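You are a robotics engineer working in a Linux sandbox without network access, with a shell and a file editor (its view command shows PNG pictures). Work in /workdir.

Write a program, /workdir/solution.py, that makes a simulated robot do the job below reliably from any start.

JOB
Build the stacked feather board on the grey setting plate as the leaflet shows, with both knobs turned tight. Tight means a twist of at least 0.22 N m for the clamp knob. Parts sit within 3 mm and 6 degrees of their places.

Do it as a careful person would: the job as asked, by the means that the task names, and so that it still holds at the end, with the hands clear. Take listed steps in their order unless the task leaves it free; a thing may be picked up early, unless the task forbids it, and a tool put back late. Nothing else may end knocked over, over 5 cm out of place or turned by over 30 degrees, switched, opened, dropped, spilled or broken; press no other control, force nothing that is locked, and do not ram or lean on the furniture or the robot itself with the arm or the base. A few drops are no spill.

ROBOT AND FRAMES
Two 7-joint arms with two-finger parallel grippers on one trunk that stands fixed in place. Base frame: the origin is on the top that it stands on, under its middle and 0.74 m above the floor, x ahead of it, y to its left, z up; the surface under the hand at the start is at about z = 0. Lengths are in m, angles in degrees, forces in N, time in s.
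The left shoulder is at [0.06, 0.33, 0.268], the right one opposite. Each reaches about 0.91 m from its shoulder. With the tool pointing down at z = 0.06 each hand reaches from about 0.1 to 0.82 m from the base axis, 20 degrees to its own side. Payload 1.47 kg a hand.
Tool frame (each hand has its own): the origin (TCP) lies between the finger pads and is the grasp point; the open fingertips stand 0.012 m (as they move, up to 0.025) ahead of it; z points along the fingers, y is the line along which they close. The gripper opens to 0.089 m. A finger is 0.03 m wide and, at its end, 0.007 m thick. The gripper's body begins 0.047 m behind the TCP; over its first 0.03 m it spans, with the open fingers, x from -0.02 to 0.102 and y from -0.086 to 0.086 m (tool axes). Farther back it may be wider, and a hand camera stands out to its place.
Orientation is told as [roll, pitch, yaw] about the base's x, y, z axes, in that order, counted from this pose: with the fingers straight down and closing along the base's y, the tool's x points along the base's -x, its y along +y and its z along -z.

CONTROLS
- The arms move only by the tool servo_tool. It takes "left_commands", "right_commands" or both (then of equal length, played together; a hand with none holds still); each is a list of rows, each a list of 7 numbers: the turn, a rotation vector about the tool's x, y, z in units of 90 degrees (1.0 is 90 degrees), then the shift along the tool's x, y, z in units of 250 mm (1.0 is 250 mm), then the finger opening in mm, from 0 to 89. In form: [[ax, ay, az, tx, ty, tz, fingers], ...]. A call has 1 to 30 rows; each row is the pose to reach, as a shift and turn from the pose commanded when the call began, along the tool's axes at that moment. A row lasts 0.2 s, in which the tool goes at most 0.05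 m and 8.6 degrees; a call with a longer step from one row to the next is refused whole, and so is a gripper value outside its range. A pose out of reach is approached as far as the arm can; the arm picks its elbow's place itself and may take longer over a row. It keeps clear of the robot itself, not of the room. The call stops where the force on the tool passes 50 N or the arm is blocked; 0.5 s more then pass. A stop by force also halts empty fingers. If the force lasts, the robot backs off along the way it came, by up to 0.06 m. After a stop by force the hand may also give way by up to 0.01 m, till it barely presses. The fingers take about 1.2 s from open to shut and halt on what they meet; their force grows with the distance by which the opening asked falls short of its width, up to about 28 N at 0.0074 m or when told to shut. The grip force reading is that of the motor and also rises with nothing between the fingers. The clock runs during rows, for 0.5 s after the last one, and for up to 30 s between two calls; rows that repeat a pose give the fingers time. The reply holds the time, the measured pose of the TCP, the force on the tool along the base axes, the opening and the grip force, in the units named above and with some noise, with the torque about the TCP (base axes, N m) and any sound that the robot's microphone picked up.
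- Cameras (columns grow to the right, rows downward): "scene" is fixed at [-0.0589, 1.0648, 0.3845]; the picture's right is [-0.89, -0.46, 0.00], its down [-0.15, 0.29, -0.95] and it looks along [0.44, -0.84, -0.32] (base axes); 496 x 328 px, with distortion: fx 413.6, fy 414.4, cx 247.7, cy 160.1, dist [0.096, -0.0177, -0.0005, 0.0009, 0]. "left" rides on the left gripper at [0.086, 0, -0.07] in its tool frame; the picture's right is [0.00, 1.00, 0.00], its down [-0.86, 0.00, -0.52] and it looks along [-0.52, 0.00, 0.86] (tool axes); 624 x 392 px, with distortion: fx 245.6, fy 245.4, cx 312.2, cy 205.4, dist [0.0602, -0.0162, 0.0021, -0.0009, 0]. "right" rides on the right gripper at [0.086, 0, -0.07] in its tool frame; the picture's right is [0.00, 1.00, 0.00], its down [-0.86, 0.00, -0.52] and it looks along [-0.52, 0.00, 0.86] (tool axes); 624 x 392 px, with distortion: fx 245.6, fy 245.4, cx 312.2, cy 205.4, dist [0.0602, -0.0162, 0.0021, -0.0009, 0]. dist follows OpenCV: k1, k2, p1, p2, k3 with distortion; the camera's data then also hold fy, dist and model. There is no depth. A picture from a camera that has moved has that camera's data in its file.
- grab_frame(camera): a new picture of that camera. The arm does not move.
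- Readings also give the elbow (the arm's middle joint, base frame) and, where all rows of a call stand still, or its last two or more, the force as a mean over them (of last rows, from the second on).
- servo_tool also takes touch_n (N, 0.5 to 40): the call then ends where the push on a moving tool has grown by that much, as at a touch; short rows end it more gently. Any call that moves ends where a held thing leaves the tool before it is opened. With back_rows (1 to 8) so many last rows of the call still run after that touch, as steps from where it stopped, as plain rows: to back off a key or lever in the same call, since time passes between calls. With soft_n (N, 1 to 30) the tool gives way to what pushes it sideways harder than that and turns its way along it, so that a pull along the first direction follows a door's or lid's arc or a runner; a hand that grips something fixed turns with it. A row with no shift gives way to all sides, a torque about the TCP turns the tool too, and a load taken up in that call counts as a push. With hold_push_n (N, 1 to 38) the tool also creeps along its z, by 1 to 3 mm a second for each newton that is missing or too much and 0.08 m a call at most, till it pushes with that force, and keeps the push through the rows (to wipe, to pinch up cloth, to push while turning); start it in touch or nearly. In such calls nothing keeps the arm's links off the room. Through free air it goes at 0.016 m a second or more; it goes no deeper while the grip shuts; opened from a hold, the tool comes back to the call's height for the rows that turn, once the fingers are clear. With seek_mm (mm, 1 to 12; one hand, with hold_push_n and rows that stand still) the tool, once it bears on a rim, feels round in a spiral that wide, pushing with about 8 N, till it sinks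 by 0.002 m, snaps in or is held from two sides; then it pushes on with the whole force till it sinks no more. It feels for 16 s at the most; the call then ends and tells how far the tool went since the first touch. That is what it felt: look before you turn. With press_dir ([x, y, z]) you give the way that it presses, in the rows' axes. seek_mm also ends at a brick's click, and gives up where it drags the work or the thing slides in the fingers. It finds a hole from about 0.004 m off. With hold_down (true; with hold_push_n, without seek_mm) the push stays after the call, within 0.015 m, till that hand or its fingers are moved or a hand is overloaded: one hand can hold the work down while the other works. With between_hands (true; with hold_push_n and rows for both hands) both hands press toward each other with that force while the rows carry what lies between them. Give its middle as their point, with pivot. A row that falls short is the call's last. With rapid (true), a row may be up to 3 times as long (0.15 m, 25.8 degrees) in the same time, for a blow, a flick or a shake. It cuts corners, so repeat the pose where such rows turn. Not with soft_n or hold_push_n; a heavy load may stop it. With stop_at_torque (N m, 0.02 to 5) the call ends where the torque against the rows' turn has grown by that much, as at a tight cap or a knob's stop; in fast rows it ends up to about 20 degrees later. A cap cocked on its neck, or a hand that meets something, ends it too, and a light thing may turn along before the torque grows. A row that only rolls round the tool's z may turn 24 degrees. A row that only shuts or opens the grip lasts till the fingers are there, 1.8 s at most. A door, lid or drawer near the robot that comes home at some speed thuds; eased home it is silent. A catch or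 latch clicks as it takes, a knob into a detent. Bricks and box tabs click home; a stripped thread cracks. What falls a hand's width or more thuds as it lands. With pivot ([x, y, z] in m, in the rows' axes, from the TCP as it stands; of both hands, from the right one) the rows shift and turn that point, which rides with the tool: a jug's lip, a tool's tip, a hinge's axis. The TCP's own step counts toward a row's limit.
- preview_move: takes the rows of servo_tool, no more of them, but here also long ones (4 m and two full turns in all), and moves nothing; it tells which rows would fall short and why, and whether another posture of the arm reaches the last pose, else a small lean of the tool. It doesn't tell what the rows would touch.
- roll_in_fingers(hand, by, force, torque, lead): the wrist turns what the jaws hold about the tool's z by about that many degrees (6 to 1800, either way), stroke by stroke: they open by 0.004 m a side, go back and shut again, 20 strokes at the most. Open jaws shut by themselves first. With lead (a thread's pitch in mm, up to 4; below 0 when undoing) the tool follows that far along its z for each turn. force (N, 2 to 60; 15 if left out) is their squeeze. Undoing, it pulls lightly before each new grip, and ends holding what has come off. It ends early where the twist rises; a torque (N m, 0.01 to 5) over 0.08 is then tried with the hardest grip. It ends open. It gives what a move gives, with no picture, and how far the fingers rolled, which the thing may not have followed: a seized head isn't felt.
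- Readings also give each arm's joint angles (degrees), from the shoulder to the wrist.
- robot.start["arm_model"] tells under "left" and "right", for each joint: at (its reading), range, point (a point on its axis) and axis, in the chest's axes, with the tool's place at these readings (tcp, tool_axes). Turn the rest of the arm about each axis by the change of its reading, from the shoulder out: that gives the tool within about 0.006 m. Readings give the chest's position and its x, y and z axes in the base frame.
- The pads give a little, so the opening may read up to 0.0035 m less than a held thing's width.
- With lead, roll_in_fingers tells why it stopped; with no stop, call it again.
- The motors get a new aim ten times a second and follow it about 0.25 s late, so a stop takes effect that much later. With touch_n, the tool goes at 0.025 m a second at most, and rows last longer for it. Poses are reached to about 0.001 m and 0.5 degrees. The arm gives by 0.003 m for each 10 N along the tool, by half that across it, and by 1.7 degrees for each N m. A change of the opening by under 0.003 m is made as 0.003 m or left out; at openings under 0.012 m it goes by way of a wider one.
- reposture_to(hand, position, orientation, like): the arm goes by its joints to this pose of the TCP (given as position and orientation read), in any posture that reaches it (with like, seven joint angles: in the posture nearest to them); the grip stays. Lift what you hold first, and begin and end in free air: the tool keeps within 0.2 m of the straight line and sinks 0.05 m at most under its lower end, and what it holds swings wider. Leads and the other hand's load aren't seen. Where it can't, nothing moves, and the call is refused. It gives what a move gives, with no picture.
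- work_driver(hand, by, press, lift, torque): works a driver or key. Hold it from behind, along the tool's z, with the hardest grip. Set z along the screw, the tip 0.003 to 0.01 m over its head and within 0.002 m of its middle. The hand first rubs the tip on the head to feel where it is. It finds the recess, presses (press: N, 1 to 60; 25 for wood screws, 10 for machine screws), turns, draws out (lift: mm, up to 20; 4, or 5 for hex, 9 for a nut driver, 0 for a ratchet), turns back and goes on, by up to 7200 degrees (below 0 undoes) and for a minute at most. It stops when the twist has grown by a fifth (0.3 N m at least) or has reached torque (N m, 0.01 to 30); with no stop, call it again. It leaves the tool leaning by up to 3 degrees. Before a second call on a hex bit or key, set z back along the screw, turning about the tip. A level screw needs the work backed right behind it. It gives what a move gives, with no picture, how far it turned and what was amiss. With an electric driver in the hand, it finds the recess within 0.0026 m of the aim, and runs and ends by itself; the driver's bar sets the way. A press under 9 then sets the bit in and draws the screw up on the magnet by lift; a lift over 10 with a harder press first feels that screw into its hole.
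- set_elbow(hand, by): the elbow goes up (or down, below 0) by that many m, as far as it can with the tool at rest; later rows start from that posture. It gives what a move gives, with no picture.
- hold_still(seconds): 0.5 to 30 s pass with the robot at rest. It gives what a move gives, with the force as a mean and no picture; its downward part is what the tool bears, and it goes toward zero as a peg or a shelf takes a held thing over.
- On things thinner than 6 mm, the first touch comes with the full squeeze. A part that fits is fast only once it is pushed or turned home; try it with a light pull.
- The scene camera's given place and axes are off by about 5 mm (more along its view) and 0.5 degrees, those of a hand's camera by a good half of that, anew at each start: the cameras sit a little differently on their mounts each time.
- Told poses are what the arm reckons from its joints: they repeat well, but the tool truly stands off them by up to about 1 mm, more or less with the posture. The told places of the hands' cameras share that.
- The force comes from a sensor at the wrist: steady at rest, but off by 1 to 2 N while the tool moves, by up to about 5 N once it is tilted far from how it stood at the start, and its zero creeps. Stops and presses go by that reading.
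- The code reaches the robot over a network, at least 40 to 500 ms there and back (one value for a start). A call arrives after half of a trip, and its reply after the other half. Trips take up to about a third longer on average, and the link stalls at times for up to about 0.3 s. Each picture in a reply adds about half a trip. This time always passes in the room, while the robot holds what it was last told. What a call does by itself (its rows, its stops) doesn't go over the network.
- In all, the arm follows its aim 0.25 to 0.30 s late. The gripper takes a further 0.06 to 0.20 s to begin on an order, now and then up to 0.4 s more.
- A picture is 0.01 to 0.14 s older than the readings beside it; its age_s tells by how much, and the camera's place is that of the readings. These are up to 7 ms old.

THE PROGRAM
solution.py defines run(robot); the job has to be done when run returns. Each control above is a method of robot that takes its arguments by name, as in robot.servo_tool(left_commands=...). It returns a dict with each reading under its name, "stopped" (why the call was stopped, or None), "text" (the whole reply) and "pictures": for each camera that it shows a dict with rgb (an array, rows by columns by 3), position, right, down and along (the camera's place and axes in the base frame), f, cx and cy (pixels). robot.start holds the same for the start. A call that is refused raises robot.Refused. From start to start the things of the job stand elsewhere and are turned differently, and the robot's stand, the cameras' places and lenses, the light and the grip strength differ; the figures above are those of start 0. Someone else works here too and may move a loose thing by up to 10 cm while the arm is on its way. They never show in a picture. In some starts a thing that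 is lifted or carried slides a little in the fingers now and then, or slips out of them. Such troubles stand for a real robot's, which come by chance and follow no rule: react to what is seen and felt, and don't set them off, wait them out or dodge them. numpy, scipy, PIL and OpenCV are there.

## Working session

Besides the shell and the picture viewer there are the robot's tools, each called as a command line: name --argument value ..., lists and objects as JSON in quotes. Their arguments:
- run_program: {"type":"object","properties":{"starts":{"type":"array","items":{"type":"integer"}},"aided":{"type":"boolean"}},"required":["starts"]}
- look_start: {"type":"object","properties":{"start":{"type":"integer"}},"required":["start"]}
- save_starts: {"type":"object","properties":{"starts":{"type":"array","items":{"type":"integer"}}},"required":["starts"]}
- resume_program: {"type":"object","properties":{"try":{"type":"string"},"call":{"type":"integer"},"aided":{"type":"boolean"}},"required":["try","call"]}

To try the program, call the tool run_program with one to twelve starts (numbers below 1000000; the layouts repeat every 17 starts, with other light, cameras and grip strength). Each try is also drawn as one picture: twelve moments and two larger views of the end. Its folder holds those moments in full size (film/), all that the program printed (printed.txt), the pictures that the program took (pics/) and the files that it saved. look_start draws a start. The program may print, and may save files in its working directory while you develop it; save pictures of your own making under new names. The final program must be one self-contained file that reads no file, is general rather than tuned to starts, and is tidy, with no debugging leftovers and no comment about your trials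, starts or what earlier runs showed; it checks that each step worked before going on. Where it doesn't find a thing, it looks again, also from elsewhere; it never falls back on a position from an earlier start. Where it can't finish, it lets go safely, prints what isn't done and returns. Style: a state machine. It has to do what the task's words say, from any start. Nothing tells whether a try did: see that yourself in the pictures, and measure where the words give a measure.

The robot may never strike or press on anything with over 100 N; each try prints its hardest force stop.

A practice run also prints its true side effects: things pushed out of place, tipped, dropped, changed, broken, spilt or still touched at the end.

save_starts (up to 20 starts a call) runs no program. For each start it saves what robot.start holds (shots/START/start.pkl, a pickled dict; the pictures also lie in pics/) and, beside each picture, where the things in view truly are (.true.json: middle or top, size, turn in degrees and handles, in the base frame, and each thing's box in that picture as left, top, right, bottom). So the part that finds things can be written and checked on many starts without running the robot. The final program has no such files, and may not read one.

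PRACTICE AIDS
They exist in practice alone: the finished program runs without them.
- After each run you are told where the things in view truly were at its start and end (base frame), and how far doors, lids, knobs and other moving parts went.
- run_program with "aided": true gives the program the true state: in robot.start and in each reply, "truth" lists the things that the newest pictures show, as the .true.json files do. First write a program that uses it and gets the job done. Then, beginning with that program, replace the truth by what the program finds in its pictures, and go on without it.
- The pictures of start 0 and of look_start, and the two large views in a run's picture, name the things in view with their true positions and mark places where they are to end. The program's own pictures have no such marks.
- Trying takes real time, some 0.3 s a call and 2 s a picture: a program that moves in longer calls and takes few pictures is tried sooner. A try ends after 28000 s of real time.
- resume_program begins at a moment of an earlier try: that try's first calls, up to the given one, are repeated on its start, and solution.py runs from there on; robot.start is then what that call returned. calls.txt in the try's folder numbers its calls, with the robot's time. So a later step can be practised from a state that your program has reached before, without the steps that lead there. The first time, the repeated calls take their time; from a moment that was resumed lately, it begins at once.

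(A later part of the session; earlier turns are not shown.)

```bash
cd /workdir; cat src/c_vision.py
```

```text
# ------------------------------------------------------------------ pictures

def camera_frame(picture):
    T = np.eye(4)
    axes = np.column_stack([picture["right"], picture["down"], picture["along"]])
    T[:3, :3] = Rotation.from_matrix(axes).as_matrix()
    T[:3, 3] = picture["position"]
    return T


class View:
    """A picture of a hand's camera, with the tool's pose and a mask of what is hidden in it."""

    def __init__(self, picture, tool, mount, opening):
        self.rgb = picture["rgb"].astype(np.float32)
        self.focal = np.array([picture["f"], picture["fy"]])
        self.centre = np.array([picture["cx"], picture["cy"]])
        self.dist = picture["dist"]
        self.tool, self.mount = tool, mount
        self.hidden = np.ones(self.rgb.shape[:2], np.uint8)
        self.hidden[3:-3, 3:-3] = 0
        self.hide([apply(tool, box) for box in finger_boxes(opening)], 3)

    @property
    def camera(self):
        return self.tool @ self.mount

    def tint(self):
        return against_wood(self.rgb)

    def pixels(self, points):
        """Where points given in the camera's frame show; those far outside the view go off the picture."""
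        depth = np.maximum(points[..., 2], 0.003)
        x, y = np.clip(points[..., 0] / depth, -1.9, 1.9), np.clip(points[..., 1] / depth, -1.5, 1.5)
        k1, k2, p1, p2, k3 = self.dist
        r2 = x * x + y * y
        k = 1 + r2 * (k1 + r2 * (k2 + r2 * k3))
        return np.stack([x * k + 2 * p1 * x * y + p2 * (r2 + 2 * x * x),
                         y * k + 2 * p2 * x * y + p1 * (r2 + 2 * y * y)], -1) * self.focal + self.centre

    def project(self, points):
        return self.pixels(apply(inv(self.camera), points))

    def colours(self, pixels):
        grid = pixels.astype(np.float32)
        return np.maximum(cv2.remap(self.rgb, grid[..., 0], grid[..., 1], cv2.INTER_CUBIC), 0)

    def shows(self, pixels):
        rows, columns = self.hidden.shape
        return self.hidden[np.clip(pixels[..., 1].round(), 0, rows - 1).astype(int),
                           np.clip(pixels[..., 0].round(), 0, columns - 1).astype(int)] == 0

    def hide(self, solids, margin):
        """Masks what lies behind convex solids, each given by its corners."""
        for corners in solids:
            hull = cv2.convexHull(self.project(corners).round().astype(np.int32))
            cv2.fillConvexPoly(self.hidden, hull, 1)
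            cv2.polylines(self.hidden, [hull], True, 1, 2 * margin)

    def without(self, solids, margin=3):
        view = copy.copy(self)
        view.hidden = self.hidden.copy()
        view.hide(solids, margin)
        return view


# ------------------------------------------------------------------ fitting edges

def trace_edges(view, in_camera, edges, reach):
    """Searches across each edge sample for the place where the face's colour ends.

    Returns the pixels found, the search directions, which samples are in sight and which were found."""
    points = apply(in_camera, edges[:, :3])
    outward = edges[:, 3:] @ in_camera[:3, :3].T
    at = view.pixels(points)
    along = view.pixels(points + 1e-4 * np.cross(in_camera[:3, 2], outward)) - at
    along /= np.maximum(norm(along), 1e-9)[:, None]
    across = np.column_stack([along[:, 1], -along[:, 0]])
    across *= np.sign(((view.pixels(points + 1e-4 * outward) - at) * across).sum(1))[:, None]
    seen = view.shows(at - reach * across) & view.shows(at + reach * across)
    if seen.sum() < 5:
        return at, across, seen, np.zeros_like(seen)
    steps = np.arange(-reach - 3, reach + 3.1, 0.5)
    line = at[:, None] + across[:, None] * steps[:, None]
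    profile = sum(view.colours(line + k * along[:, None]) for k in (-1, 0, 1)) / 3
    change = norm(profile[:, 7:-3] - profile[:, 3:-7])
    inner, steps = np.log(profile[:, :-10] + 8), steps[5:-5]
    face = np.median(inner[seen, max(0, len(steps) // 2 - 3)], axis=0)
    merit = np.sqrt(change) * np.exp(-0.5 * (norm(inner - face) / 0.45) ** 2 - 0.5 * (steps / reach) ** 2)
    row, i = np.arange(len(at)), merit[:, 1:-1].argmax(1) + 1
    for _ in range(3):
        i = np.clip(i + (change[row, i + 1] > change[row, i]) - (change[row, i - 1] > change[row, i]),
                    1, len(steps) - 2)
    before, peak, after = change[row, i - 1], change[row, i], change[row, i + 1]
    offset = steps[i] + 0.25 * np.clip((before - after) / np.minimum(before - 2 * peak + after, -1e-6), -2, 2)
    return at + across * offset[:, None], across, seen, seen & (peak > 9) & (np.abs(offset) < reach)


def align(sightings, place, count, reaches):
    """Finds the `count` unknowns, each of unit spread, that lay edge models on their pictures.

    sightings are pairs of a view and edges; place(x) gives for each the model's frame in the camera's.
    Returns the unknowns, the share of the edge in sight and the share of that which matches."""
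    x = np.zeros(count)
    for reach in reaches:
        traced = [trace_edges(view, T, edges, reach) for (view, edges), T in zip(sightings, place(x))]

        def misfit(y):
            return np.concatenate([((view.pixels(apply(T, edges[found, :3])) - at[found]) * across[found]).sum(1)
                                   for (view, edges), T, (at, across, _, found)
                                   in zip(sightings, place(y), traced)])

        for _ in range(3):
            error = misfit(x)
            slope = np.column_stack([(misfit(x + 0.01 * e) - error) / 0.01 for e in np.eye(count)])
            weight = 1 / (1 + (error / (0.2 * reach)) ** 2) ** 1.5 / 0.6 ** 2
            x = x - np.linalg.solve(slope.T @ (slope * weight[:, None]) + np.eye(count),
                                    slope.T @ (weight * error) + x)
    seen = np.concatenate([t[2] for t in traced])
    return x, seen.mean(), (np.abs(misfit(x)) < 0.7).sum() / max(seen.sum(), 8)


Fit = collections.namedtuple("Fit", "pose seen match")


def fit(sightings, guess, spread, reaches=(5, 3, 2, 1.5), axes=np.eye(4)):
    """Refines a pose; spread says how far it may be off along (mm) and about (degrees) axes that ride with it."""
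    spread = np.array(spread, float)
    free = np.flatnonzero(spread)
    to_cameras = [inv(view.camera) for view, _ in sightings]

    def moved(x):
        change = np.zeros(6)
        change[free] = x * spread[free]
        return guess @ axes @ pose(change[:3] * MM, change[3:]) @ inv(axes)

    x, seen, match = align(sightings, lambda y: [T @ moved(y) for T in to_cameras], len(free), reaches)
    return Fit(moved(x), seen, match)


def facing(view, T, edges):
    """Which edge samples of a part at T lie on a side that is turned toward the camera."""
    return ((apply(inv(T), view.camera[:3, 3]) - edges[:, :3]) * edges[:, 3:]).sum(1) > 0


def silhouette(view, shape, T):
    """The edges along which a held part stands out.

    Those of a feather's head or a spacer are the far ones of its top and the near ones above its lead-in."""
    if shape is KNOB:
        return [KNOB_RING]
    if shape not in (FEATHER, SPACER):
        return [shape.edges]
    top, low = (rim(shape.outline, z, 0.6) for z in (shape.height / MM, 1.6 * (shape is FEATHER)))
    head, near = (top[:, 1] > 0) | (shape is SPACER), facing(view, T, top)
    return [top[head & ~near], low[head & near]]


# ------------------------------------------------------------------ finding parts on the table

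def between(value, low, high, soft):
    return np.clip(np.minimum(value - low, high - value) / soft + 0.5, 0, 1)


def colour_range(*bounds):
    """A test of how well tints lie within bounds, each given as low, high and softness."""
    return lambda *tint: np.prod([between(value, *bound) for value, bound in zip(tint, bounds)], axis=0)


WOOD = colour_range((-0.7, 0.3, 0.01), (-0.06, 0.06, 0.01), (-0.09, 0.09, 0.01))
PAPER = colour_range((-0.25, 2, 0.01), (0.06, 0.3, 0.01), (0.1, 0.45, 0.01))
GREY = colour_range((-1.2, -0.1, 0.2), (0.03, 0.4, 0.05), (0.13, 0.5, 0.08))
BLACK = colour_range((-5, -0.8, 0.3), (-0.1, 0.4, 0.1))
LOOKS = {  # a part's colour, and the least stencil score and edge match at which it counts as found
    PLATE: (GREY, 0.7, 0.3),
    BAR: (colour_range((-0.4, 0.8, 0.15), (0.03, 0.3, 0.05), (0.13, 0.45, 0.08)), 0.6, 0.6),
    BODY: (colour_range((-5, 5, 1), (0.42, 3, 0.2), (0.0, 0.45, 0.1)), 0.33, 0.55),
    FEATHER: (colour_range((0.08, 0.9, 0.14), (0.04, 0.2, 0.05), (0.0, 0.18, 0.05)), 0.33, 0.86),
    SPACER: (colour_range((-0.15, 0.8, 0.2), (0.06, 0.3, 0.05), (0.16, 0.45, 0.08)), 0.33, 0.75),
    KNOB: (lambda *tint: np.maximum(BLACK(*tint), GREY(*tint)), 0.33, 0.55),
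}


def tints(rgb):
    """Lightness, green over red and blue over green, as logarithms."""
    log = np.log(rgb + 4)
    return np.stack([log.mean(-1), log[..., 1] - log[..., 0], log[..., 2] - log[..., 1]], -1)


def against_wood(rgb):
    """The picture's tints less those of the bare table near each pixel."""
    tint = tints(cv2.GaussianBlur(rgb, (0, 0), 0.6))
    small = cv2.resize(tint, None, fx=0.25, fy=0.25, interpolation=cv2.INTER_AREA)
    warmth = -small[..., 1] - small[..., 2]
    lit = (small[..., 0] > 3.9) & (warmth < 0.85)
    usual = np.median(small[lit & (warmth >= np.percentile(warmth[lit], 93) - 0.1)], axis=0)
    bare = ((np.abs(small[..., 1] - usual[1]) < 0.065) & (np.abs(small[..., 2] - usual[2]) < 0.08)
            & (small[..., 0] > usual[0] - 0.7)).astype(np.float32)
    total, weight = 1e-5 * usual, 1e-5
    for width, share in ((7, 1), (25, 0.03)):
        total = total + share * cv2.GaussianBlur(small * bare[..., None], (0, 0), width)
        weight = weight + share * cv2.GaussianBlur(bare, (0, 0), width)[..., None]
    return tint - cv2.resize((total / weight).astype(np.float32), tint.shape[1::-1])


def plan_view(view, image, cells):
    """The image's values at a grid of places, and which of them are in sight."""
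    pixels = view.project(cells).astype(np.float32)
    return cv2.remap(image.astype(np.float32), pixels[..., 0], pixels[..., 1], cv2.INTER_LINEAR), view.shows(pixels)


def grid(low, high, height, grain):
    xs, ys = (np.arange(a, b, grain) for a, b in zip(low, high))
    return np.stack(np.meshgrid(xs, ys, [height]), -1)[:, :, 0]


@functools.lru_cache(None)
def stencil(shape, yaw):
    """Weights that reward the part's colour on its top face and punish it just outside."""
    size = int(shape.radius / shape.grain) + 5
    face = np.zeros((2 * size + 1,) * 2, np.uint8)
    for k, outline in enumerate([shape.outline] + (shape.holes if shape is not PLATE else [])):
        corners = apply(flat(0, 0, 0, yaw), lift(outline, 0))[:, :2] / shape.grain + size
        cv2.fillPoly(face, [(corners * 16).round().astype(np.int32)], int(k == 0), shift=4)
    ring = cv2.dilate(face, np.ones((3, 3), np.uint8), iterations=3) - face
    return ((4 if shape is LEAFLET else 1) * face / face.sum() - ring / ring.sum()).astype(np.float32)


def best_places(image, cells, shape, least):
    """Where the shape's stencil suits a plan view: pairs of pose and score, the best first."""
    best, best_yaw = np.zeros_like(image), np.zeros_like(image)
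    for yaw in shape.yaws:
        score = cv2.filter2D(image, -1, stencil(shape, yaw), borderType=cv2.BORDER_CONSTANT)
        best_yaw[score > best] = yaw
        best = np.maximum(best, score)
    peaks = np.argwhere((best > least) & (best == ndimage.maximum_filter(best, int(shape.radius / shape.grain))))
    return [(flat(*cells[row, column, :2], 0, best_yaw[row, column]), best[row, column])
            for row, column in sorted(peaks, key=lambda cell: -best[tuple(cell)])[:20]]


def detect(view, shape, middle, span):
    """The upright parts of one shape on the table within `span` of `middle`: pairs of pose and match."""
    colour, least_score, least_match = LOOKS[shape]
    cells = grid(middle - span - shape.radius, middle + span + shape.radius, shape.height, shape.grain)
    image, visible = plan_view(view, colour(*np.moveaxis(view.tint, -1, 0)), cells)
    spread, found = (3, 3, 0, 0, 0, 5 if shape.period else 0), []
    for guess, _ in best_places(image * visible, cells, shape, least_score):
        guesses = [guess] + [guess @ flat(0, y * MM, 0, 180) for y in (-6, 3) if shape is BODY]
        result = max((fit([(view, shape.edges)], T, spread, (5, 3, 2, 1.5)) for T in guesses), key=lambda f: f.match)
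        if result.seen > 0.85 and result.match > least_match and all(
                apart(result.pose, T) > 0.6 * shape.radius for T, _ in found):
            found.append((result.pose, result.match))
    return found


# ------------------------------------------------------------------ finding parts that have fallen

def skin_of(prisms, step):
    """Even samples over upright prisms (outline, low, high in mm): rows of position and outward direction."""
    def within(outline, point):
        return cv2.pointPolygonTest(outline.astype(np.float32), point[:2], False) > 0

    rows = []
    for outline, low, high in prisms:
        cells = grid(outline.min(0) + step / 2, outline.max(0), 0, step).reshape(-1, 3)[:, :2]
        inside = [cell for cell in cells if within(outline, cell)]
        rows += [np.hstack([lift(inside, z), [outward] * len(inside)]) for z, outward in ((low, -UP), (high, UP))]
        rows += [rim(outline, z, step) for z in np.arange(low + step / 2, high, step)]
    rows = np.vstack(rows)
    return rows[[not any(low < point[2] < high and within(outline, point) for outline, low, high in prisms)
                 for point in rows[:, :3] / MM + rows[:, 3:] / 2]]


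SKINS = {
    BAR: skin_of([(BAR.outline, 0, 9)] + [(circle(4, x), 9, 89) for x in STUD_X], 4.5),
    BODY: skin_of([(oblong(190, 22, 0, 0, 37), 0, 19), (oblong(190, 33, 0, 0, -32.5), 0, 19)]
                  + [(oblong(43, 42, 0, x, 5), 0, 19) for x in (-73.5, 73.5)], 10),
    FEATHER: skin_of([(FEATHER.outline, 0, 16)], 2.67),
    SPACER: skin_of([(SPACER.outline, 0, 28)], 4),
    KNOB: skin_of([(KNOB.outline, 12, 25), (circle(10.5), 0, 12)], 4),
}
RESTS = {  # the directions of a part's own frame that can point down when it lies at rest, from upright to upside down
    BAR: [-UP, (0, 1, 0), (0, -1, 0)],
    BODY: [-UP, UP],
    FEATHER: [-UP, (0.87, -0.5, 0), (-0.95, 0.31, 0), (0, 1, 0), UP],
    SPACER: [-UP, UP, (1, 0, 0)],
    KNOB: [-UP, (0.68, 0.5, -0.53), (0.81, 0.59, 0), UP],
}


def colour_mask(view, shape):
    return cv2.GaussianBlur(LOOKS[shape][0](*np.moveaxis(view.tint, -1, 0)).astype(np.float32), (0, 0), 1.5)


def colour_patches(views, shape, cells):
    """The places of a grid at which two views or more show a patch of the part's colour: pairs of vote and place."""
    values, visible = np.array([plan_view(view, colour_mask(view, shape), cells) for view in views]).swapaxes(0, 1)
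    agreed = np.where(visible, values, 1).min(0) * (visible.sum(0) >= 2)
    votes = ndimage.gaussian_filter(agreed, 2) - ndimage.gaussian_filter(agreed, 10)
    peaks = (votes > 0.2) & (votes == ndimage.maximum_filter(votes, 15))
    return list(zip(votes[peaks], cells[peaks]))


def lying_pose(views, shape, spot):
    """The pose in which a part, on something as high as `spot` and near it, best explains the patches of its colour.

    The steep faces of a pale part seldom show that colour. Returns the pose and its match."""
    skin, masks, random = SKINS[shape], [colour_mask(view, shape) for view in views], np.random.default_rng(0)
    middle, steep = skin[:, :3].mean(0), 1 if shape in (KNOB, BODY) else 0.1

    def weigh(places, turns):
        points, normals = (rows @ turns.swapaxes(1, 2) for rows in (skin[:, :3] - middle, skin[:, 3:]))
        places = places - UP * points[..., 2].min(1)[:, None]
        points, up = points + places[:, None], np.interp(normals[..., 2], (0.5, 0.7), (steep, 1))
        score = full = 1e-9
        for view, mask in zip(views, masks):
            colour, visible = plan_view(view, mask, points)
            rays = view.camera[:3, 3] - points
            area = visible * np.maximum((rays * normals).sum(-1) / norm(rays), 0)
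            score = score + (area * (colour * (0.3 + 0.7 * up) - (1 - colour) * 0.8 * up)).sum(1)
            full = full + (area * up).sum(1)
        return score, score / full, places

    def climb(place, turn, rounds, tipping):
        for share in rounds:
            jitter = np.vstack([np.zeros(6), random.normal(size=(24, 6))]) * share
            places = np.abs(UP * (place + jitter[:, :3] * 0.008 * tipping)) + (1, 1, 0) * (
                place + jitter[:, :3] * 0.2 * shape.radius)
            turns = Rotation.from_rotvec(jitter[:, 3:] * (0.3 * tipping, 0.3 * tipping, 0.25)).as_matrix() @ turn
            scores = weigh(places, turns)[0]
            place, turn = places[scores.argmax()], turns[scores.argmax()]
        return scores.max(), place, turn

    def best(trials, count):
        return sorted(trials, key=lambda trial: -trial[0])[:count]

    trials = [climb(spot, flat(0, 0, 0, yaw)[:3, :3] @ swing(down, -UP)[:3, :3], (1, 1, 0.6), False)
              for down in RESTS[shape] for yaw in range(0, 360, 30)]
    trials = best([climb(*trial[1:], np.geomspace(0.5, 0.08, 6), False) for trial in best(trials, 16)], 5)
    tipped = best([climb(*trial[1:], np.geomspace(1, 0.1, 20), True) for trial in trials], 1)[0]
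    _, place, turn = tipped if tipped[0] > 1.12 * trials[0][0] else trials[0]
    _, match, places = weigh(place[None], turn[None])
    return pose(places[0], Rotation.from_matrix(turn).as_rotvec(degrees=True)) @ pose(-middle), match[0]
```

```bash
cd /workdir; cat src/d_arm.py src/e_bench.py
```

```text
# ------------------------------------------------------------------ keeping clear
# Things in the room are rounded boxes (see block); what moves is rows of balls: x, y, z, radius.

class Solids:
    def __init__(self, boxes):
        frames = np.array([inv(T) for T, _, _ in boxes])
        self.turns, self.shifts = frames[:, :3, :3], frames[:, :3, 3:]
        self.halves = np.array([half for _, half, _ in boxes])[..., None]
        self.roundings = np.array([rounding for _, _, rounding in boxes])[:, None]

    def gaps(self, balls):
        outside = np.maximum(np.abs(self.turns @ balls[:, :3].T + self.shifts) - self.halves, 0)
        return (np.sqrt((outside ** 2).sum(1)) - self.roundings).min(0) - balls[:, 3]

    def gap(self, balls):
        return self.gaps(balls).min()


def carried(T, balls):
    return np.column_stack([apply(T, balls[:, :3]), balls[:, 3]])


@functools.lru_cache(None)
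def hand_balls(opening):
    """The hand in the tool's frame at an opening in mm."""
    half, tip = opening / 2, tip_reach(opening) / MM
    balls = [(0, 0, -140, 42), (94, 0, -86, 20), (72, 0, -98, 14), (50, 0, -108, 14), (-45, 0, -105, 20)]
    for side in (1, -1):
        balls += [(x, side * (half + 3.5), tip - z, 3.5) for x in (-11.5, -6, 0, 6, 11.5) for z in (3.5, 9)]
        balls += [(x, side * (half + 6.5), tip - z, 6.5) for x in (-8.5, 0, 8.5) for z in (18.5, 28, 38)]
        balls += [(0, side * (half + 18), tip - 52, 18), (0, side * (36 + half * 0.7), -52, 19),
                  (0, side * 24, -77, 32), (0, side * 22, -110, 38)]
    return np.array(balls) * MM


# ------------------------------------------------------------------ the arms

TRUNK = block(0, 0, 135, 0, 0, 270, 0, 38)


class Fault(Exception):
    """Something did not go as planned; the state machine decides what follows."""


class OutOfReach(Fault):
    """An arm cannot get where a plan wants it."""


class Chain:
    """An arm's kinematics."""

    MARGIN = np.array([10, 8, 10, 3, 10, 8, 7])

    def __init__(self, start, hand):
        model, chest = start["arm_model"][hand], np.array(start["chest position"])
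        self.rest, self.limits = np.array(model["at"]), np.array(model["range"])
        self.points = np.array(model["point"]) + chest
        self.axes = np.array(model["axis"]) / norm(model["axis"])[:, None]
        self.tool = pose(model["tcp"] + chest,
                         Rotation.from_matrix(np.transpose(model["tool_axes"])).as_rotvec(degrees=True))
        self.base, self.wrist_sense = self.points[0, :2], np.sign(self.axes[6] @ self.tool[:3, 2])

    def forward(self, joints):
        """The tool's frame, and a point on each joint's axis and its direction."""
        T, points, axes = np.eye(4), [], []
        for point, axis, angle in zip(self.points, self.axes, joints - self.rest):
            points.append(T[:3, :3] @ point + T[:3, 3])
            axes.append(T[:3, :3] @ axis)
            step = pose(turn=axis * angle)
            step[:3, 3] = point - step[:3, :3] @ point
            T = T @ step
        return T @ self.tool, np.array(points), np.array(axes)

    def follow(self, joints, goal, swing=None):
        """The nearest joint angles that reach the goal; swing tilts the elbow's axis by so many degrees."""
        for _ in range(30):
            T, points, axes = self.forward(joints)
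            error = np.r_[goal[:3, 3] - T[:3, 3], 0.3 * np.radians(turn_of(goal @ inv(T)))]
            slope = np.vstack([np.cross(axes, T[:3, 3] - points).T, 0.3 * axes.T])
            if swing is not None:
                error = np.r_[error, 0.2 * (np.sin(np.radians(swing)) - axes[3, 2])]
                slope = np.vstack([slope, 0.2 * np.cross(axes, axes[3])[:, 2] * (np.arange(7) < 3)])
            if norm(error) < 3e-4:
                return joints
            step = np.degrees(slope.T @ np.linalg.solve(slope @ slope.T + 2e-4 * np.eye(len(error)), error))
            joints = joints + step * min(1, 20 / np.abs(step).max())
        return None

    def posture(self, goal, swing):
        """Joint angles for the goal with the elbow up, or None."""
        wrist = apply(goal, (0, 0, -0.2))[:2] - self.base
        far = norm(wrist)
        if not 0.13 < far < 0.73:
            return None
        joints = np.array([np.degrees(np.arctan2(wrist[1], wrist[0])) * self.axes[0, 2],
                           130 * (far - 0.35), 0, 205 - 190 * far, 0, 45, 0])
        T, _, axes = self.forward(joints)
        joints[6] = np.degrees(np.arctan2(np.cross(T[:3, 0], goal[:3, 0]) @ axes[6], T[:3, 0] @ goal[:3, 0]))
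        joints = self.follow(joints, goal, swing)
        if joints is not None:
            joints[::2] = wrap(joints[::2])
        return joints if self.allows(joints) else None

    def allows(self, joints):
        return joints is not None and np.all((joints > self.limits[:, 0] + self.MARGIN)
                                             & (joints < self.limits[:, 1] - self.MARGIN))

    def balls(self, joints):
        """The tool's frame, and the links from the shoulder to the wrist as balls."""
        T, points, axes = self.forward(joints)
        forearm = axes[4] * (axes[4] @ (points[4] - points[3]))
        middles = [*np.linspace(points[1], points[2], 5), points[3],
                   *np.linspace(points[4] - forearm, points[4], 5), apply(T, (0, 0, -0.21))]
        return T, np.column_stack([middles, [0.07] * 6 + [0.055] * 6])

    def column(self, margin=0):
        """The arm's foot, with its flange."""
        x, y = self.base / MM
        return [block(x, y, 135, 0, 0, 270, 0, 52 + margin), block(x, y, 4, 0, 0, 0, 0, 30)] + [
            block(x, y, 4, 110, 44, 0, yaw, 5) for yaw in (0, 45, 90, 135)]


class Arm:
    """One arm: its latest readings, the pose it was told to take, and its ways of moving."""

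    def __init__(self, robot, hand):
        self.robot, self.hand = robot, hand
        self.chain = Chain(robot.start, hand)
        self.read(robot.start)
        self.aim, self.opening = self.pose, 89.0
        self.told_mount = inv(self.pose) @ camera_frame(robot.start["pictures"][hand])
        self.mount = self.told_mount.copy()

    def read(self, reply):
        def value(name):
            return np.array(reply[f"{self.hand}_{name}"], float)

        turn = Rotation.from_euler("xyz", value("orientation"), degrees=True).as_rotvec(degrees=True)
        self.pose = pose(value("position"), turn) @ DOWN
        self.joints, self.gap, self.moment = value("joint angles"), value("opening") / MM, value("moment")
        self.force = value("mean force" if f"{self.hand}_mean force" in reply else "ft_force")
        self.stopped, self.text = reply["stopped"], reply.get("text", "")

    def view_of(self, picture):
        tool = camera_frame(picture) @ inv(self.told_mount)
        tool[:3, 3] = self.pose[:3, 3]
        return View(picture, tool, self.mount, self.gap)

    def look(self):
        return self.view_of(self.robot.grab_frame(camera=self.hand)["pictures"][self.hand])

    def rows(self, poses):
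        steps = [inv(self.aim) @ T for T in poses]
        return {self.hand + "_commands": [np.r_[turn_of(step) / 90, step[:3, 3] / 0.25, self.opening].tolist()
                                          for step in steps]}

    def servo(self, poses, **options):
        self.read(self.robot.servo_tool(**self.rows(poses), **options))
        off = inv(poses[-1]) @ self.pose
        short = "out of reach" in self.text and (norm(off[:3, 3]) > 0.003 or norm(turn_of(off)) > 3)
        self.aim = self.pose if self.stopped or short or "hold_push_n" in options else poses[-1]
        if short and not self.stopped:
            print(self.text[self.text.find("out of reach"):][:200].replace("\n", " "))  #dbg
            raise OutOfReach(f"the {self.hand} hand fell short")

    def line(self, goal, step):
        change = inv(self.aim) @ goal
        shift, turn = change[:3, 3], turn_of(change)
        count = int(np.ceil(max(norm(shift) / step, norm(turn) / 7, 1)))
        return [self.aim @ pose(shift * k / count, turn * k / count) for k in range(1, count + 1)]

    def glide(self, goal, step=0.02):
        """Goes straight to the goal through free air."""
        poses = self.line(goal, step)
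        for first in range(0, len(poses), 30):
            self.servo(poses[first:first + 30])
            if self.stopped:
                raise Fault(f"the {self.hand} hand was stopped ({self.stopped})")

    def rise(self, height):
        self.glide(raised(self.aim, max(height - self.aim[2, 3], 0)))

    def feel(self, goal, force, step=0.004):
        """Goes straight toward the goal till it meets something; says whether it did."""
        way = [self.aim] + self.line(goal, 0.0002)
        self.servo(self.line(goal, max(step, norm(goal[:3, 3] - self.aim[:3, 3]) / 29)), touch_n=force)
        if self.stopped and "row's line" in self.stopped:
            self.aim = min(way, key=lambda T: norm(T[:3, 3] - self.pose[:3, 3]))
        return bool(self.stopped)

    def miss(self, goal, point):
        """How far a point of the tool's frame lies from where the goal would have it."""
        return apply(self.pose, point) - apply(goal, point)

    def settle(self, goal, point, tolerance):
        """Comes down to the goal from a little above, again and again, till the point is where it should be.

        Says whether the tool met something."""
        for attempt in range(8):
            aim = goal if attempt == 0 else pose(-0.5 * self.miss(goal, point)) @ self.aim
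            self.servo([raised(aim, height * MM) for height in (5, 5, 3.3, 1.6, 0)], touch_n=6)
            if self.stopped or norm(self.miss(goal, point)[:2]) < tolerance:
                break
        return bool(self.stopped)

    def twist(self, axis, angle, step, lead, **options):
        """Turns clockwise about an upright axis, sinking by `lead` for each turn."""
        self.servo([flat(*axis, -lead * a / 360, -a) @ flat(*-axis) @ self.aim
                    for a in np.linspace(0, angle, int(np.ceil(angle / step)) + 1)[1:]], **options)

    def roll(self, angle):
        """Rolls the empty hand about its own axis."""
        self.servo([self.aim @ pose(turn=(0, 0, a)) for a in np.linspace(0, angle, int(abs(angle) / 20) + 2)[1:]])

    def can_glide(self, goal):
        return "fall short" not in self.robot.preview_move(**self.rows(self.line(goal, 0.03)))["text"]

    def can_reach(self, goal):
        text = self.robot.preview_move(**self.rows([goal]))["text"]  #dbg
        print("   preview", text[:260]) if "no clear posture" in text else 0  #dbg
        return "no clear posture" not in self.robot.preview_move(**self.rows([goal]))["text"]

    def set_fingers(self, opening):
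        self.opening = float(opening)
        self.servo([self.aim] * 2)

    def reposture(self, joints, goal):
        angles = Rotation.from_matrix((goal @ DOWN)[:3, :3]).as_euler("xyz", degrees=True)
        self.read(self.robot.reposture_to(hand=self.hand, position=goal[:3, 3].tolist(),
                                          orientation=angles.tolist(), like=joints.tolist()))
        self.aim = self.pose if self.stopped else goal
        if self.stopped:
            raise Fault(f"the {self.hand} arm was stopped ({self.stopped})")


# ------------------------------------------------------------------ the bench

class Part:
    def __init__(self, shape, T, fallen=False):
        self.shape, self.pose, self.fallen = shape, T, fallen

    def boxes(self):
        return [(self.pose @ T, half, rounding) for T, half, rounding in self.shape.bulk]


def corners_of(box):
    T, half, rounding = box
    return apply(T, np.array(list(itertools.product((-1, 1), repeat=3))) * (half + rounding))


def ahead_of(view):
    """The middle of the patch of table that a view shows best."""
    camera = view.camera
    return camera[:2, 3] + 0.8 * camera[2, 3] * camera[:2, 2]


def find_plate(views):
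    found = [pair for view in views for pair in detect(view, PLATE, ahead_of(view), 0.3)]
    return max(found, key=lambda pair: pair[1])[0] if found else None


def plate_edges(view, T):
    """The plate's edges that stand out from this side: its far rim, the groove and the screws at its corners."""
    outer = rim(PLATE.outline, 18, 3)
    return np.vstack([outer[~facing(view, T, outer)], rim(PLATE.holes[0], 18, 3, True),
                      *[rim(screw, 18.7, 1.2, True) for screw in PLATE.holes[1:]]])


def calibrate(views, plate):
    """A camera's place on its hand and the plate's pose, from views of the plate all round."""
    def unknowns(x):
        return (views[0].mount @ pose(x[:3] * [3, 3, 5] * MM, x[3:6] * 0.4),
                plate @ flat(x[6] * 4 * MM, x[7] * 4 * MM, 0, x[8]))

    def place(x):
        mount, T = unknowns(x)
        return [inv(view.tool @ mount) @ T for view in views]

    x, _, match = align([(view, plate_edges(view, plate)) for view in views], place, 9, (12, 8, 5, 3, 2, 1.5))
    return *unknowns(x), match


class Bench:
    """What is known of the bench: bare table, things to keep clear of, and the loose parts."""

    def __init__(self, views, plate):
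        self.plate = Part(PLATE, plate)
        self.cells = grid((0, -0.9), (0.85, 1.1), 0, LEAFLET.grain)
        seen, wood, paper = np.zeros((3, *self.cells.shape[:2]), np.float32)
        for view in views:
            near = norm(self.cells - view.camera[:3, 3]) < 0.6
            for total, colour in ((wood, WOOD), (paper, PAPER)):
                value, visible = plan_view(view, colour(*np.moveaxis(view.tint, -1, 0)), self.cells)
                total += value * (visible & near)
            seen += visible & near
        patches = ndimage.label(ndimage.binary_opening(wood > 0.7, iterations=2))[0]
        self.bare = np.isin(patches, np.flatnonzero(np.bincount(patches.ravel()) > 1500)) & (patches > 0)
        self.fixtures, self.loose, self.built = self.plate.boxes(), [], []
        self.add_wall_and_leaflets(paper > 0.5)
        self.gather(views, (BAR, BODY))
        self.add_foreign_things((seen > 0) & (wood < 0.7), paper > 0.5)
        self.gather(views, (FEATHER, SPACER, KNOB))

    def add_wall_and_leaflets(self, paper):
        rear = self.cells[0, self.bare.sum(0) > 8, 0].max()
        self.fixtures.append(block(rear / MM + 500, 0, 0, 1000, 4000, 2000))
        for T, _ in best_places((~self.bare * (0.95 + 0.05 * paper)).astype(np.float32), self.cells, LEAFLET, 3):
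            if (self.plate.pose[0, 3] + 0.1 < T[0, 3] < rear - 0.1
                    and paper[norm(self.cells - apply(T, (0, 0.05, 0))) < 0.15].mean() > 0.1):
                self.fixtures += Part(LEAFLET, T).boxes()

    def add_foreign_things(self, covered, paper):
        """Whatever else covers a long patch of the table is taken for a tall thing of another job."""
        table = np.zeros(covered.shape, np.uint8)
        cv2.fillConvexPoly(table, cv2.convexHull(np.argwhere(self.bare)[:, ::-1].astype(np.int32)), 1)
        covered &= ndimage.binary_erosion(table, iterations=3) & (self.cells[..., 0] > 0.14)
        known = Solids(self.fixtures + [box for part in self.loose for box in part.boxes()])
        covered[covered] = known.gaps(np.column_stack([self.cells[covered], np.zeros(covered.sum())])) > 0.025
        blobs, count = ndimage.label(ndimage.binary_opening(covered, iterations=2))
        for label in range(1, count + 1):
            places = self.cells[blobs == label][:, :2] / MM
            if np.ptp(places, axis=0).max() > 90:
                height = 270 if paper[blobs == label].mean() > 0.3 else 130
                self.fixtures += [block(*(band.min(0) + band.max(0)) / 2, 0, *np.ptp(band, axis=0), 2 * height, 0, 8)
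                                  for band in np.array_split(places, 3)]

    def is_open(self, T, room=0.008):
        """Whether a loose part could lie here: on the table, and not within something else."""
        return T[0, 3] > 0.03 and Solids(self.fixtures).gap(np.array([[*T[:2, 3], 0.01, 0]])) > room

    def lacks(self, shape):
        return sum(part.shape is shape for part in self.loose + self.built) < NEEDED[shape]

    def gather(self, views, shapes):
        """Takes, for each shape, the finds that the views agree on most."""
        for shape in shapes:
            finds = [pair for view in views for pair in detect(view, shape, ahead_of(view), 0.3)
                     if self.is_open(pair[0])]
            for _ in range(NEEDED[shape]):
                if finds:
                    best = max(finds, key=lambda pair: pair[1] + sum(
                        match for T, match in finds if apart(T, pair[0]) < 0.008
                        and abs(wrap(yaw_of(T) - yaw_of(pair[0]), shape.period or 1)) < 10))[0]
                    self.loose.append(Part(shape, best))
                    finds = [pair for pair in finds if apart(pair[0], best) > shape.radius * 0.8]

    def boxes(self, but=None):
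        return self.fixtures + [box for part in self.loose + self.built if part is not but for box in part.boxes()]

    def masked(self, view, part, also=()):
        """The view less what is hidden by things that stand as high as the part's top, or higher."""
        level = part.pose[2, 3] + part.shape.height - 0.002
        others = [corners_of(box) for other in {part, *self.loose, *self.built, *also} for box in other.boxes()
                  if other is not part or box[2] > 0 and part.shape is BAR]
        return view.without([corners for corners in others if corners[:, 2].max() > level], 1)

    def refit(self, view, part, spread, also=(), reaches=(5, 3, 2, 1.5)):
        """Fits a part where it is thought to be."""
        edges = plate_edges(view, part.pose) if part.shape is PLATE else part.shape.edges
        if part.shape is KNOB and part in self.built:
            edges = KNOB_RING
        return fit([(self.masked(view, part, also), edges)], part.pose, spread, reaches)

    def free_spots(self, part):
        """Places on the bare table with room around them for the part, the nearest to the plate first."""
        room = ndimage.distance_transform_edt(self.bare) * LEAFLET.grain
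        spots = self.cells[::4, ::4][room[::4, ::4] > min(part.shape.radius, 0.05)]
        gaps = Solids(self.boxes(part)).gaps(np.column_stack([spots, np.zeros(len(spots))]))
        spots = spots[(gaps > part.shape.radius + 0.015) & (spots[:, 0] > 0.25)]
        return spots[np.argsort(norm(spots - self.plate.pose[:3, 3]) + 0.3 * norm(spots - part.pose[:3, 3]))]

    def update(self, view, middle, span=0.13):
        """Brings the loose parts near `middle` up to date; returns those that the view shows."""
        shown = []
        for part in [part for part in self.loose if norm(part.pose[:2, 3] - middle) < span and not part.fallen]:
            result = self.refit(view, part, (3, 3, 0, 0, 0, 4 if part.shape.period else 0), reaches=(7, 5, 3, 2, 1.5))
            print("   see", part.shape.name, part.pose[:2, 3], "d %.1f seen %.2f match %.2f" % (apart(result.pose, part.pose) / MM, result.seen, result.match)) if result.match < 0.6 and result.seen > 0.5 else 0  #dbg
            if result.seen > 0.5 and result.match > LOOKS[part.shape][2] - 0.08:
                part.pose = result.pose
                shown.append(part)
            elif result.seen > 0.85 and result.match < 0.45 and apart(view.camera, part.pose) < view.camera[2, 3]:
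                self.loose.remove(part)
        fallen = [part for part in self.loose if part.fallen]
        for shape in NEEDED:
            if sum(part.shape is shape for part in shown + self.built) < NEEDED[shape]:
                for T, _ in detect(view, shape, middle, span):
                    if self.is_open(T) and all(apart(T, part.pose) > 0.012 for part in shown + fallen):
                        self.loose = [part for part in self.loose if part in shown or part.shape is not shape
                                      or apart(T, part.pose) > shape.radius]
                        shown.append(Part(shape, T))
                        self.loose.append(shown[-1])
        return shown

    def find_fallen(self, views, shape, middle, span, seat):
        """The pose of a missing part near `middle`, however it lies on the table, the board or the seat; or None."""
        alike = [part for part in [self.plate] + self.loose + self.built
                 if part.shape is shape or {part.shape, shape}.isdisjoint((FEATHER, BODY))]
        views = [view.without([corners_of(box) for part in alike for box in part.boxes()]) for view in views]
        patches, bodies = [], [part.pose[2, 3] + BODY.height for part in self.built if part.shape is BODY]
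        for level in [0, PLATE.height, seat[2, 3], *bodies] if len(views) > 1 and self.lacks(shape) else ():
            for vote, cell in colour_patches(views, shape, grid(middle - span, middle + span,
                                                                level + 0.7 * shape.height, 2.5 * shape.grain)):
                if apart(pose(cell), self.plate.pose) < 0.14 if level else self.is_open(pose(cell), -0.005):
                    patches.append((vote, (*cell[:2], level)))
        finds = [lying_pose(views, shape, np.array(spot)) for _, spot in sorted(patches)[:-4:-1]]
        print("   fallen", [(round(float(v), 2), round(float(m), 2)) for (v, _), (_, m) in zip(sorted(patches)[:-4:-1], finds)])  #dbg
        T, match = max(finds, key=lambda find: find[1], default=(None, 0))
        return T if match > 0.4 else None
```

```bash
cd /workdir; cat src/f_plan.py
```

```text
# ------------------------------------------------------------------ ways to hold the parts

HOVER = 0.17


class Hold:
    """The fingertips at x, y, z (mm) of a part, the tool leaning about the line along which they close.

    z is the height of the tips' lower corners; `by_corner` puts these over x, y, not the tips' middles.
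    `frame` is the tool's pose on the part, `landing` its pose over the place where the part is put down."""

    def __init__(self, x, y, z, yaw, width, lean, cost=0.0, by_corner=False, spare=16):
        tip = flat(x * MM, y * MM, z * MM, yaw) @ DOWN @ pose(turn=(0, lean, 0))
        corner = tip[:3, 0] * -0.015 * np.sign(lean)
        self.frame = pose(-corner * (by_corner, by_corner, 1)) @ tip @ pose((0, 0, -tip_reach(width)))
        self.width, self.opening, self.cost = width, width + spare, cost + abs(lean) / 10
        self.landing = self.frame

    def clears(self, boxes):
        """Whether the open fingers come down past the part's own bulk."""
        return all(Solids(boxes).gap(carried(raised(self.frame, height), hand_balls(self.opening))) > 0.003
                   for height in (0, 0.006, 0.012))


def knob_holds(leans):
    """Each jaw lies on one lobe, which puts the knob's axis midway between them."""
    return [Hold(0, 0, 9, yaw, 41, lean) for yaw in range(0, 360, 36) for lean in leans]


def rail_holds(xs, leans):
    return [Hold(x, y, 5.5, yaw, width, lean, cost + abs(x) / 20) for y, width, cost in ((-32.5, 33, 0), (37, 22, 0.3))
            for yaw in (0, 180) for x in xs for lean in leans]


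def feather_holds(leans):
    """By the tail, by the head, and aslant over the tail, which swings into line as the jaws shut."""
    return [hold for turn, lean in itertools.product((0, 180), leans) for hold in (
        Hold(-12.25, -23.2, 2.5, 60 + turn, 7.8, lean), Hold(0, 12.4, 2.5, 75 + turn, 15.7, lean, 1, by_corner=True),
        *[Hold(-13.3, -25, 2.5, 60 + turn + skew, 7.8, lean, 5, spare=34) for skew in (35, -35)])
        if hold.clears(FEATHER.bulk)]


LEANS = (0, 15, -15, 28, -28, 40, -40, 50, -50)
FITTING_HOLDS = {  # holds in which a part can be fitted
    BAR: [Hold(-25, 0, 4, 0, 19, 0), Hold(25, 0, 4, 180, 19, 0)],
    BODY: rail_holds((0, -15, 15), (0,)),
    FEATHER: [Hold(-12.25, -23.2, 2, 240, 7.8, 0), Hold(-13.25, -24.9, 2, 240, 7.8, -12, 2)],
    SPACER: [Hold(0, 0, 10, yaw, 28, 0) for yaw in range(0, 360, 30)],
    KNOB: knob_holds((0,)),
}
SHIFTING_HOLDS = {  # holds in which a part can be put elsewhere on the table
    BAR: [Hold(side * 25, 0, 2, 90 + side * 90, 19, lean) for side in (1, -1) for lean in (0, 12)],
    BODY: rail_holds((0, -25, 25), LEANS[:5]),
    FEATHER: feather_holds(LEANS),
    SPACER: [Hold(0, 0, 6, yaw, 28, lean) for yaw in range(0, 360, 30) for lean in LEANS],
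    KNOB: knob_holds(LEANS),
}


# Where a fallen part can be gripped: a point (mm) and a direction in its own frame, its width there, how steep
# that direction may lie, and through how many degrees the part may be left to topple when it is put down.
Grip = collections.namedtuple("Grip", "point across width slope topple", defaults=(0.45, 0))
GRIPS = {
    BAR: [Grip((0, 0, 4.5), UP, 9), Grip((0, 0, 4.5), (0, 1, 0), 19), *[Grip((x, 0, 36), (1, 0, 0), 8) for x in STUD_X]],
    BODY: [Grip((0, 37, 9.5), (0, 1, 0), 22), Grip((0, -32.5, 9.5), (0, 1, 0), 33)],
    FEATHER: [Grip((0, 6, 8), UP, 16, topple=67), Grip((-13, -24.5, 8), UP, 16, topple=67),
              Grip((-12.25, -23.2, 8), (0.866, -0.5, 0), 7.8), Grip((-7, -12.1, 8), (0.5, 0.866, 0), 58.5, 0.1)],
    SPACER: [Grip((0, 0, 14), flat(0, 0, 0, yaw)[:3, 0], 28, 0.14) for yaw in range(0, 180, 15)],
    KNOB: [Grip(apply(flat(0, 0, 0, yaw), (6.8, 0, 18)), flat(0, 0, 0, yaw)[:3, 1], 41, 0.3) for yaw in range(0, 360, 72)],
}
MOST_TILT = 52


def upright(shape, T):
    return (abs(T[2, 2]) if shape is SPACER else T[2, 2]) > 0.99


def fallen_holds(part):
    """For each rest into which one swing of the hand brings a fallen part: its pose there, and the holds.

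    The hand swings about the line along which the jaws close, so that neither finger gets under the part."""
    skin, holds = SKINS[part.shape][:, :3], []
    floor = apply(part.pose, skin)[:, 2].min() / MM
    for grip, turn, lean in itertools.product(GRIPS[part.shape], (90, -90), (*LEANS, 58)):
        (x, y, z), axis = apply(part.pose, np.array(grip.point) * MM) / MM, part.pose[:3, :3] @ grip.across
        hold = Hold(x, y, max(floor + 2, z - 12), np.degrees(np.arctan2(axis[1], axis[0])) + turn, grip.width, lean,
                    by_corner=z - floor < 12)
        if abs(axis[2]) < grip.slope and hold.clears(part.boxes()):
            hold.frame = inv(part.pose) @ hold.frame
            holds.append((grip, hold))
    for rest in RESTS[part.shape]:
        lying, fitting = swing(rest, -UP), []
        lying[2, 3] = -apply(lying, skin)[:, 2].min()
        for grip, hold in holds:
            tool, hold = lying @ hold.frame, copy.copy(hold)
            back = turn_of(swing(tool[:3, 2], -UP))
            short = max(0, norm(back) - MOST_TILT)
            if short <= grip.topple and abs(tool[2, 1]) < 0.45:
                released = pose(turn=back * short / (short + MOST_TILT)) @ lying
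                released = raised(released, -apply(released, skin)[:, 2].min())
                balls = carried(released @ hold.frame, hand_balls(hold.width))
                fall = max(0, (1.25 * balls[:, 3] - balls[:, 2]).max())
                hold.landing = raised(released, fall) @ hold.frame
                hold.cost += (tilt_of(hold.landing) + 2 * short) / 10 + fall / 0.005 + abs(tool[2, 1]) * 10
                fitting.append(hold)
        if fitting:
            yield lying, fitting


def load_balls(shape, in_hand):
    """A held part as balls in the tool's frame."""
    corners = np.array(list(itertools.product((-1, 0, 1), (-1, 1), (-1, 1))))
    return np.vstack([np.column_stack([apply(in_hand @ T, corners * half), np.full(len(corners), rounding + 0.008)])
                      for T, half, rounding in shape.bulk])


# ------------------------------------------------------------------ planning moves

# A way down to a goal: the pose and joint angles above it, the least gap on the way, and whether
# the arm has to fold up, swing its elbow or turn its wrist so far that it may fall short.
Reach = collections.namedtuple("Reach", "goal hover joints gap strained")


class Planner:
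    """Finds postures and routes for one arm among given boxes."""

    def __init__(self, chain, boxes):
        self.chain, self.room, self.room_and_foot = chain, Solids(boxes), Solids(boxes + chain.column(22))

    def hand_gap(self, T, balls):
        balls = carried(T, balls)
        above_table = (balls[:, 2] - balls[:, 3])[balls[:, 3] > 0.01].min()
        return min(self.room_and_foot.gap(balls), above_table)

    def links_clear(self, joints):
        return self.chain.allows(joints) and self.room.gap(self.chain.balls(joints)[1]) > 0.005

    def stance(self, goal, above=()):
        """Joint angles at the last of the poses `above`, from which the tool can go through them to the goal.

        Also tells whether that strains the arm."""
        for swing in (0, 15, -15, 30, -30, 45, -45):
            joints = low = self.chain.posture(goal, swing)
            for T in above:
                joints = self.chain.follow(joints, T) if self.links_clear(joints) else None
            if self.links_clear(joints):
                return joints, low[3] > 175 or abs(swing) > 15 or abs(joints[2]) > 60 or abs(joints[4]) > 80
        return None, True

    def reach(self, goal, opening, least=0.003):
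        """A straight way down to the goal with the fingers at this opening, or None."""
        height = max(HOVER - goal[2, 3], 0.06)
        gap = min(self.hand_gap(raised(goal, share * height), hand_balls(opening))
                  for share in (0, 0.05, 0.1, 0.2, 0.35, 0.5, 0.75, 1))
        above = [raised(goal, share * height) for share in (0.25, 0.5, 0.75, 1)]
        joints, strained = self.stance(goal, above) if gap > least else (None, True)
        return None if joints is None else Reach(goal, above[-1], joints, gap, strained)

    def route(self, start, end, balls, detours):
        """The joint angles to stop at on a clear way from start to end with at least so many detours, or None."""
        def drawn_in(joints):
            T = self.chain.forward(joints)[0]
            out = T[:2, 3] - self.chain.base
            bearing = np.clip(np.arctan2(out[1], out[0]), -1.1, 1.1)
            place = self.chain.base + 0.34 * np.array([np.cos(bearing), np.sin(bearing)])
            return self.chain.follow(joints, flat(*place, 0.27, yaw_of(T @ DOWN)) @ DOWN, 0)

        def gap(joints):
            T, links = self.chain.balls(joints)
            return min(self.hand_gap(T, balls), self.room.gap(links))

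        least = min(0.02, gap(start), gap(end)) - 0.004
        for via in ([], [(start + end) / 2], [start], [end], [start, end]):
            stops = [start, *map(drawn_in, via), end]
            if len(via) >= detours and all(map(self.chain.allows, stops[1:-1])) and all(
                    gap(joints) > least for a, b in zip(stops, stops[1:]) for joints in np.linspace(a, b, 20)):
                return [stop for a, b in zip(stops, stops[1:])
                        for stop in np.linspace(a, b, 2 + int(abs(a[0] - b[0]) / 75))[1:]]
        return None
```

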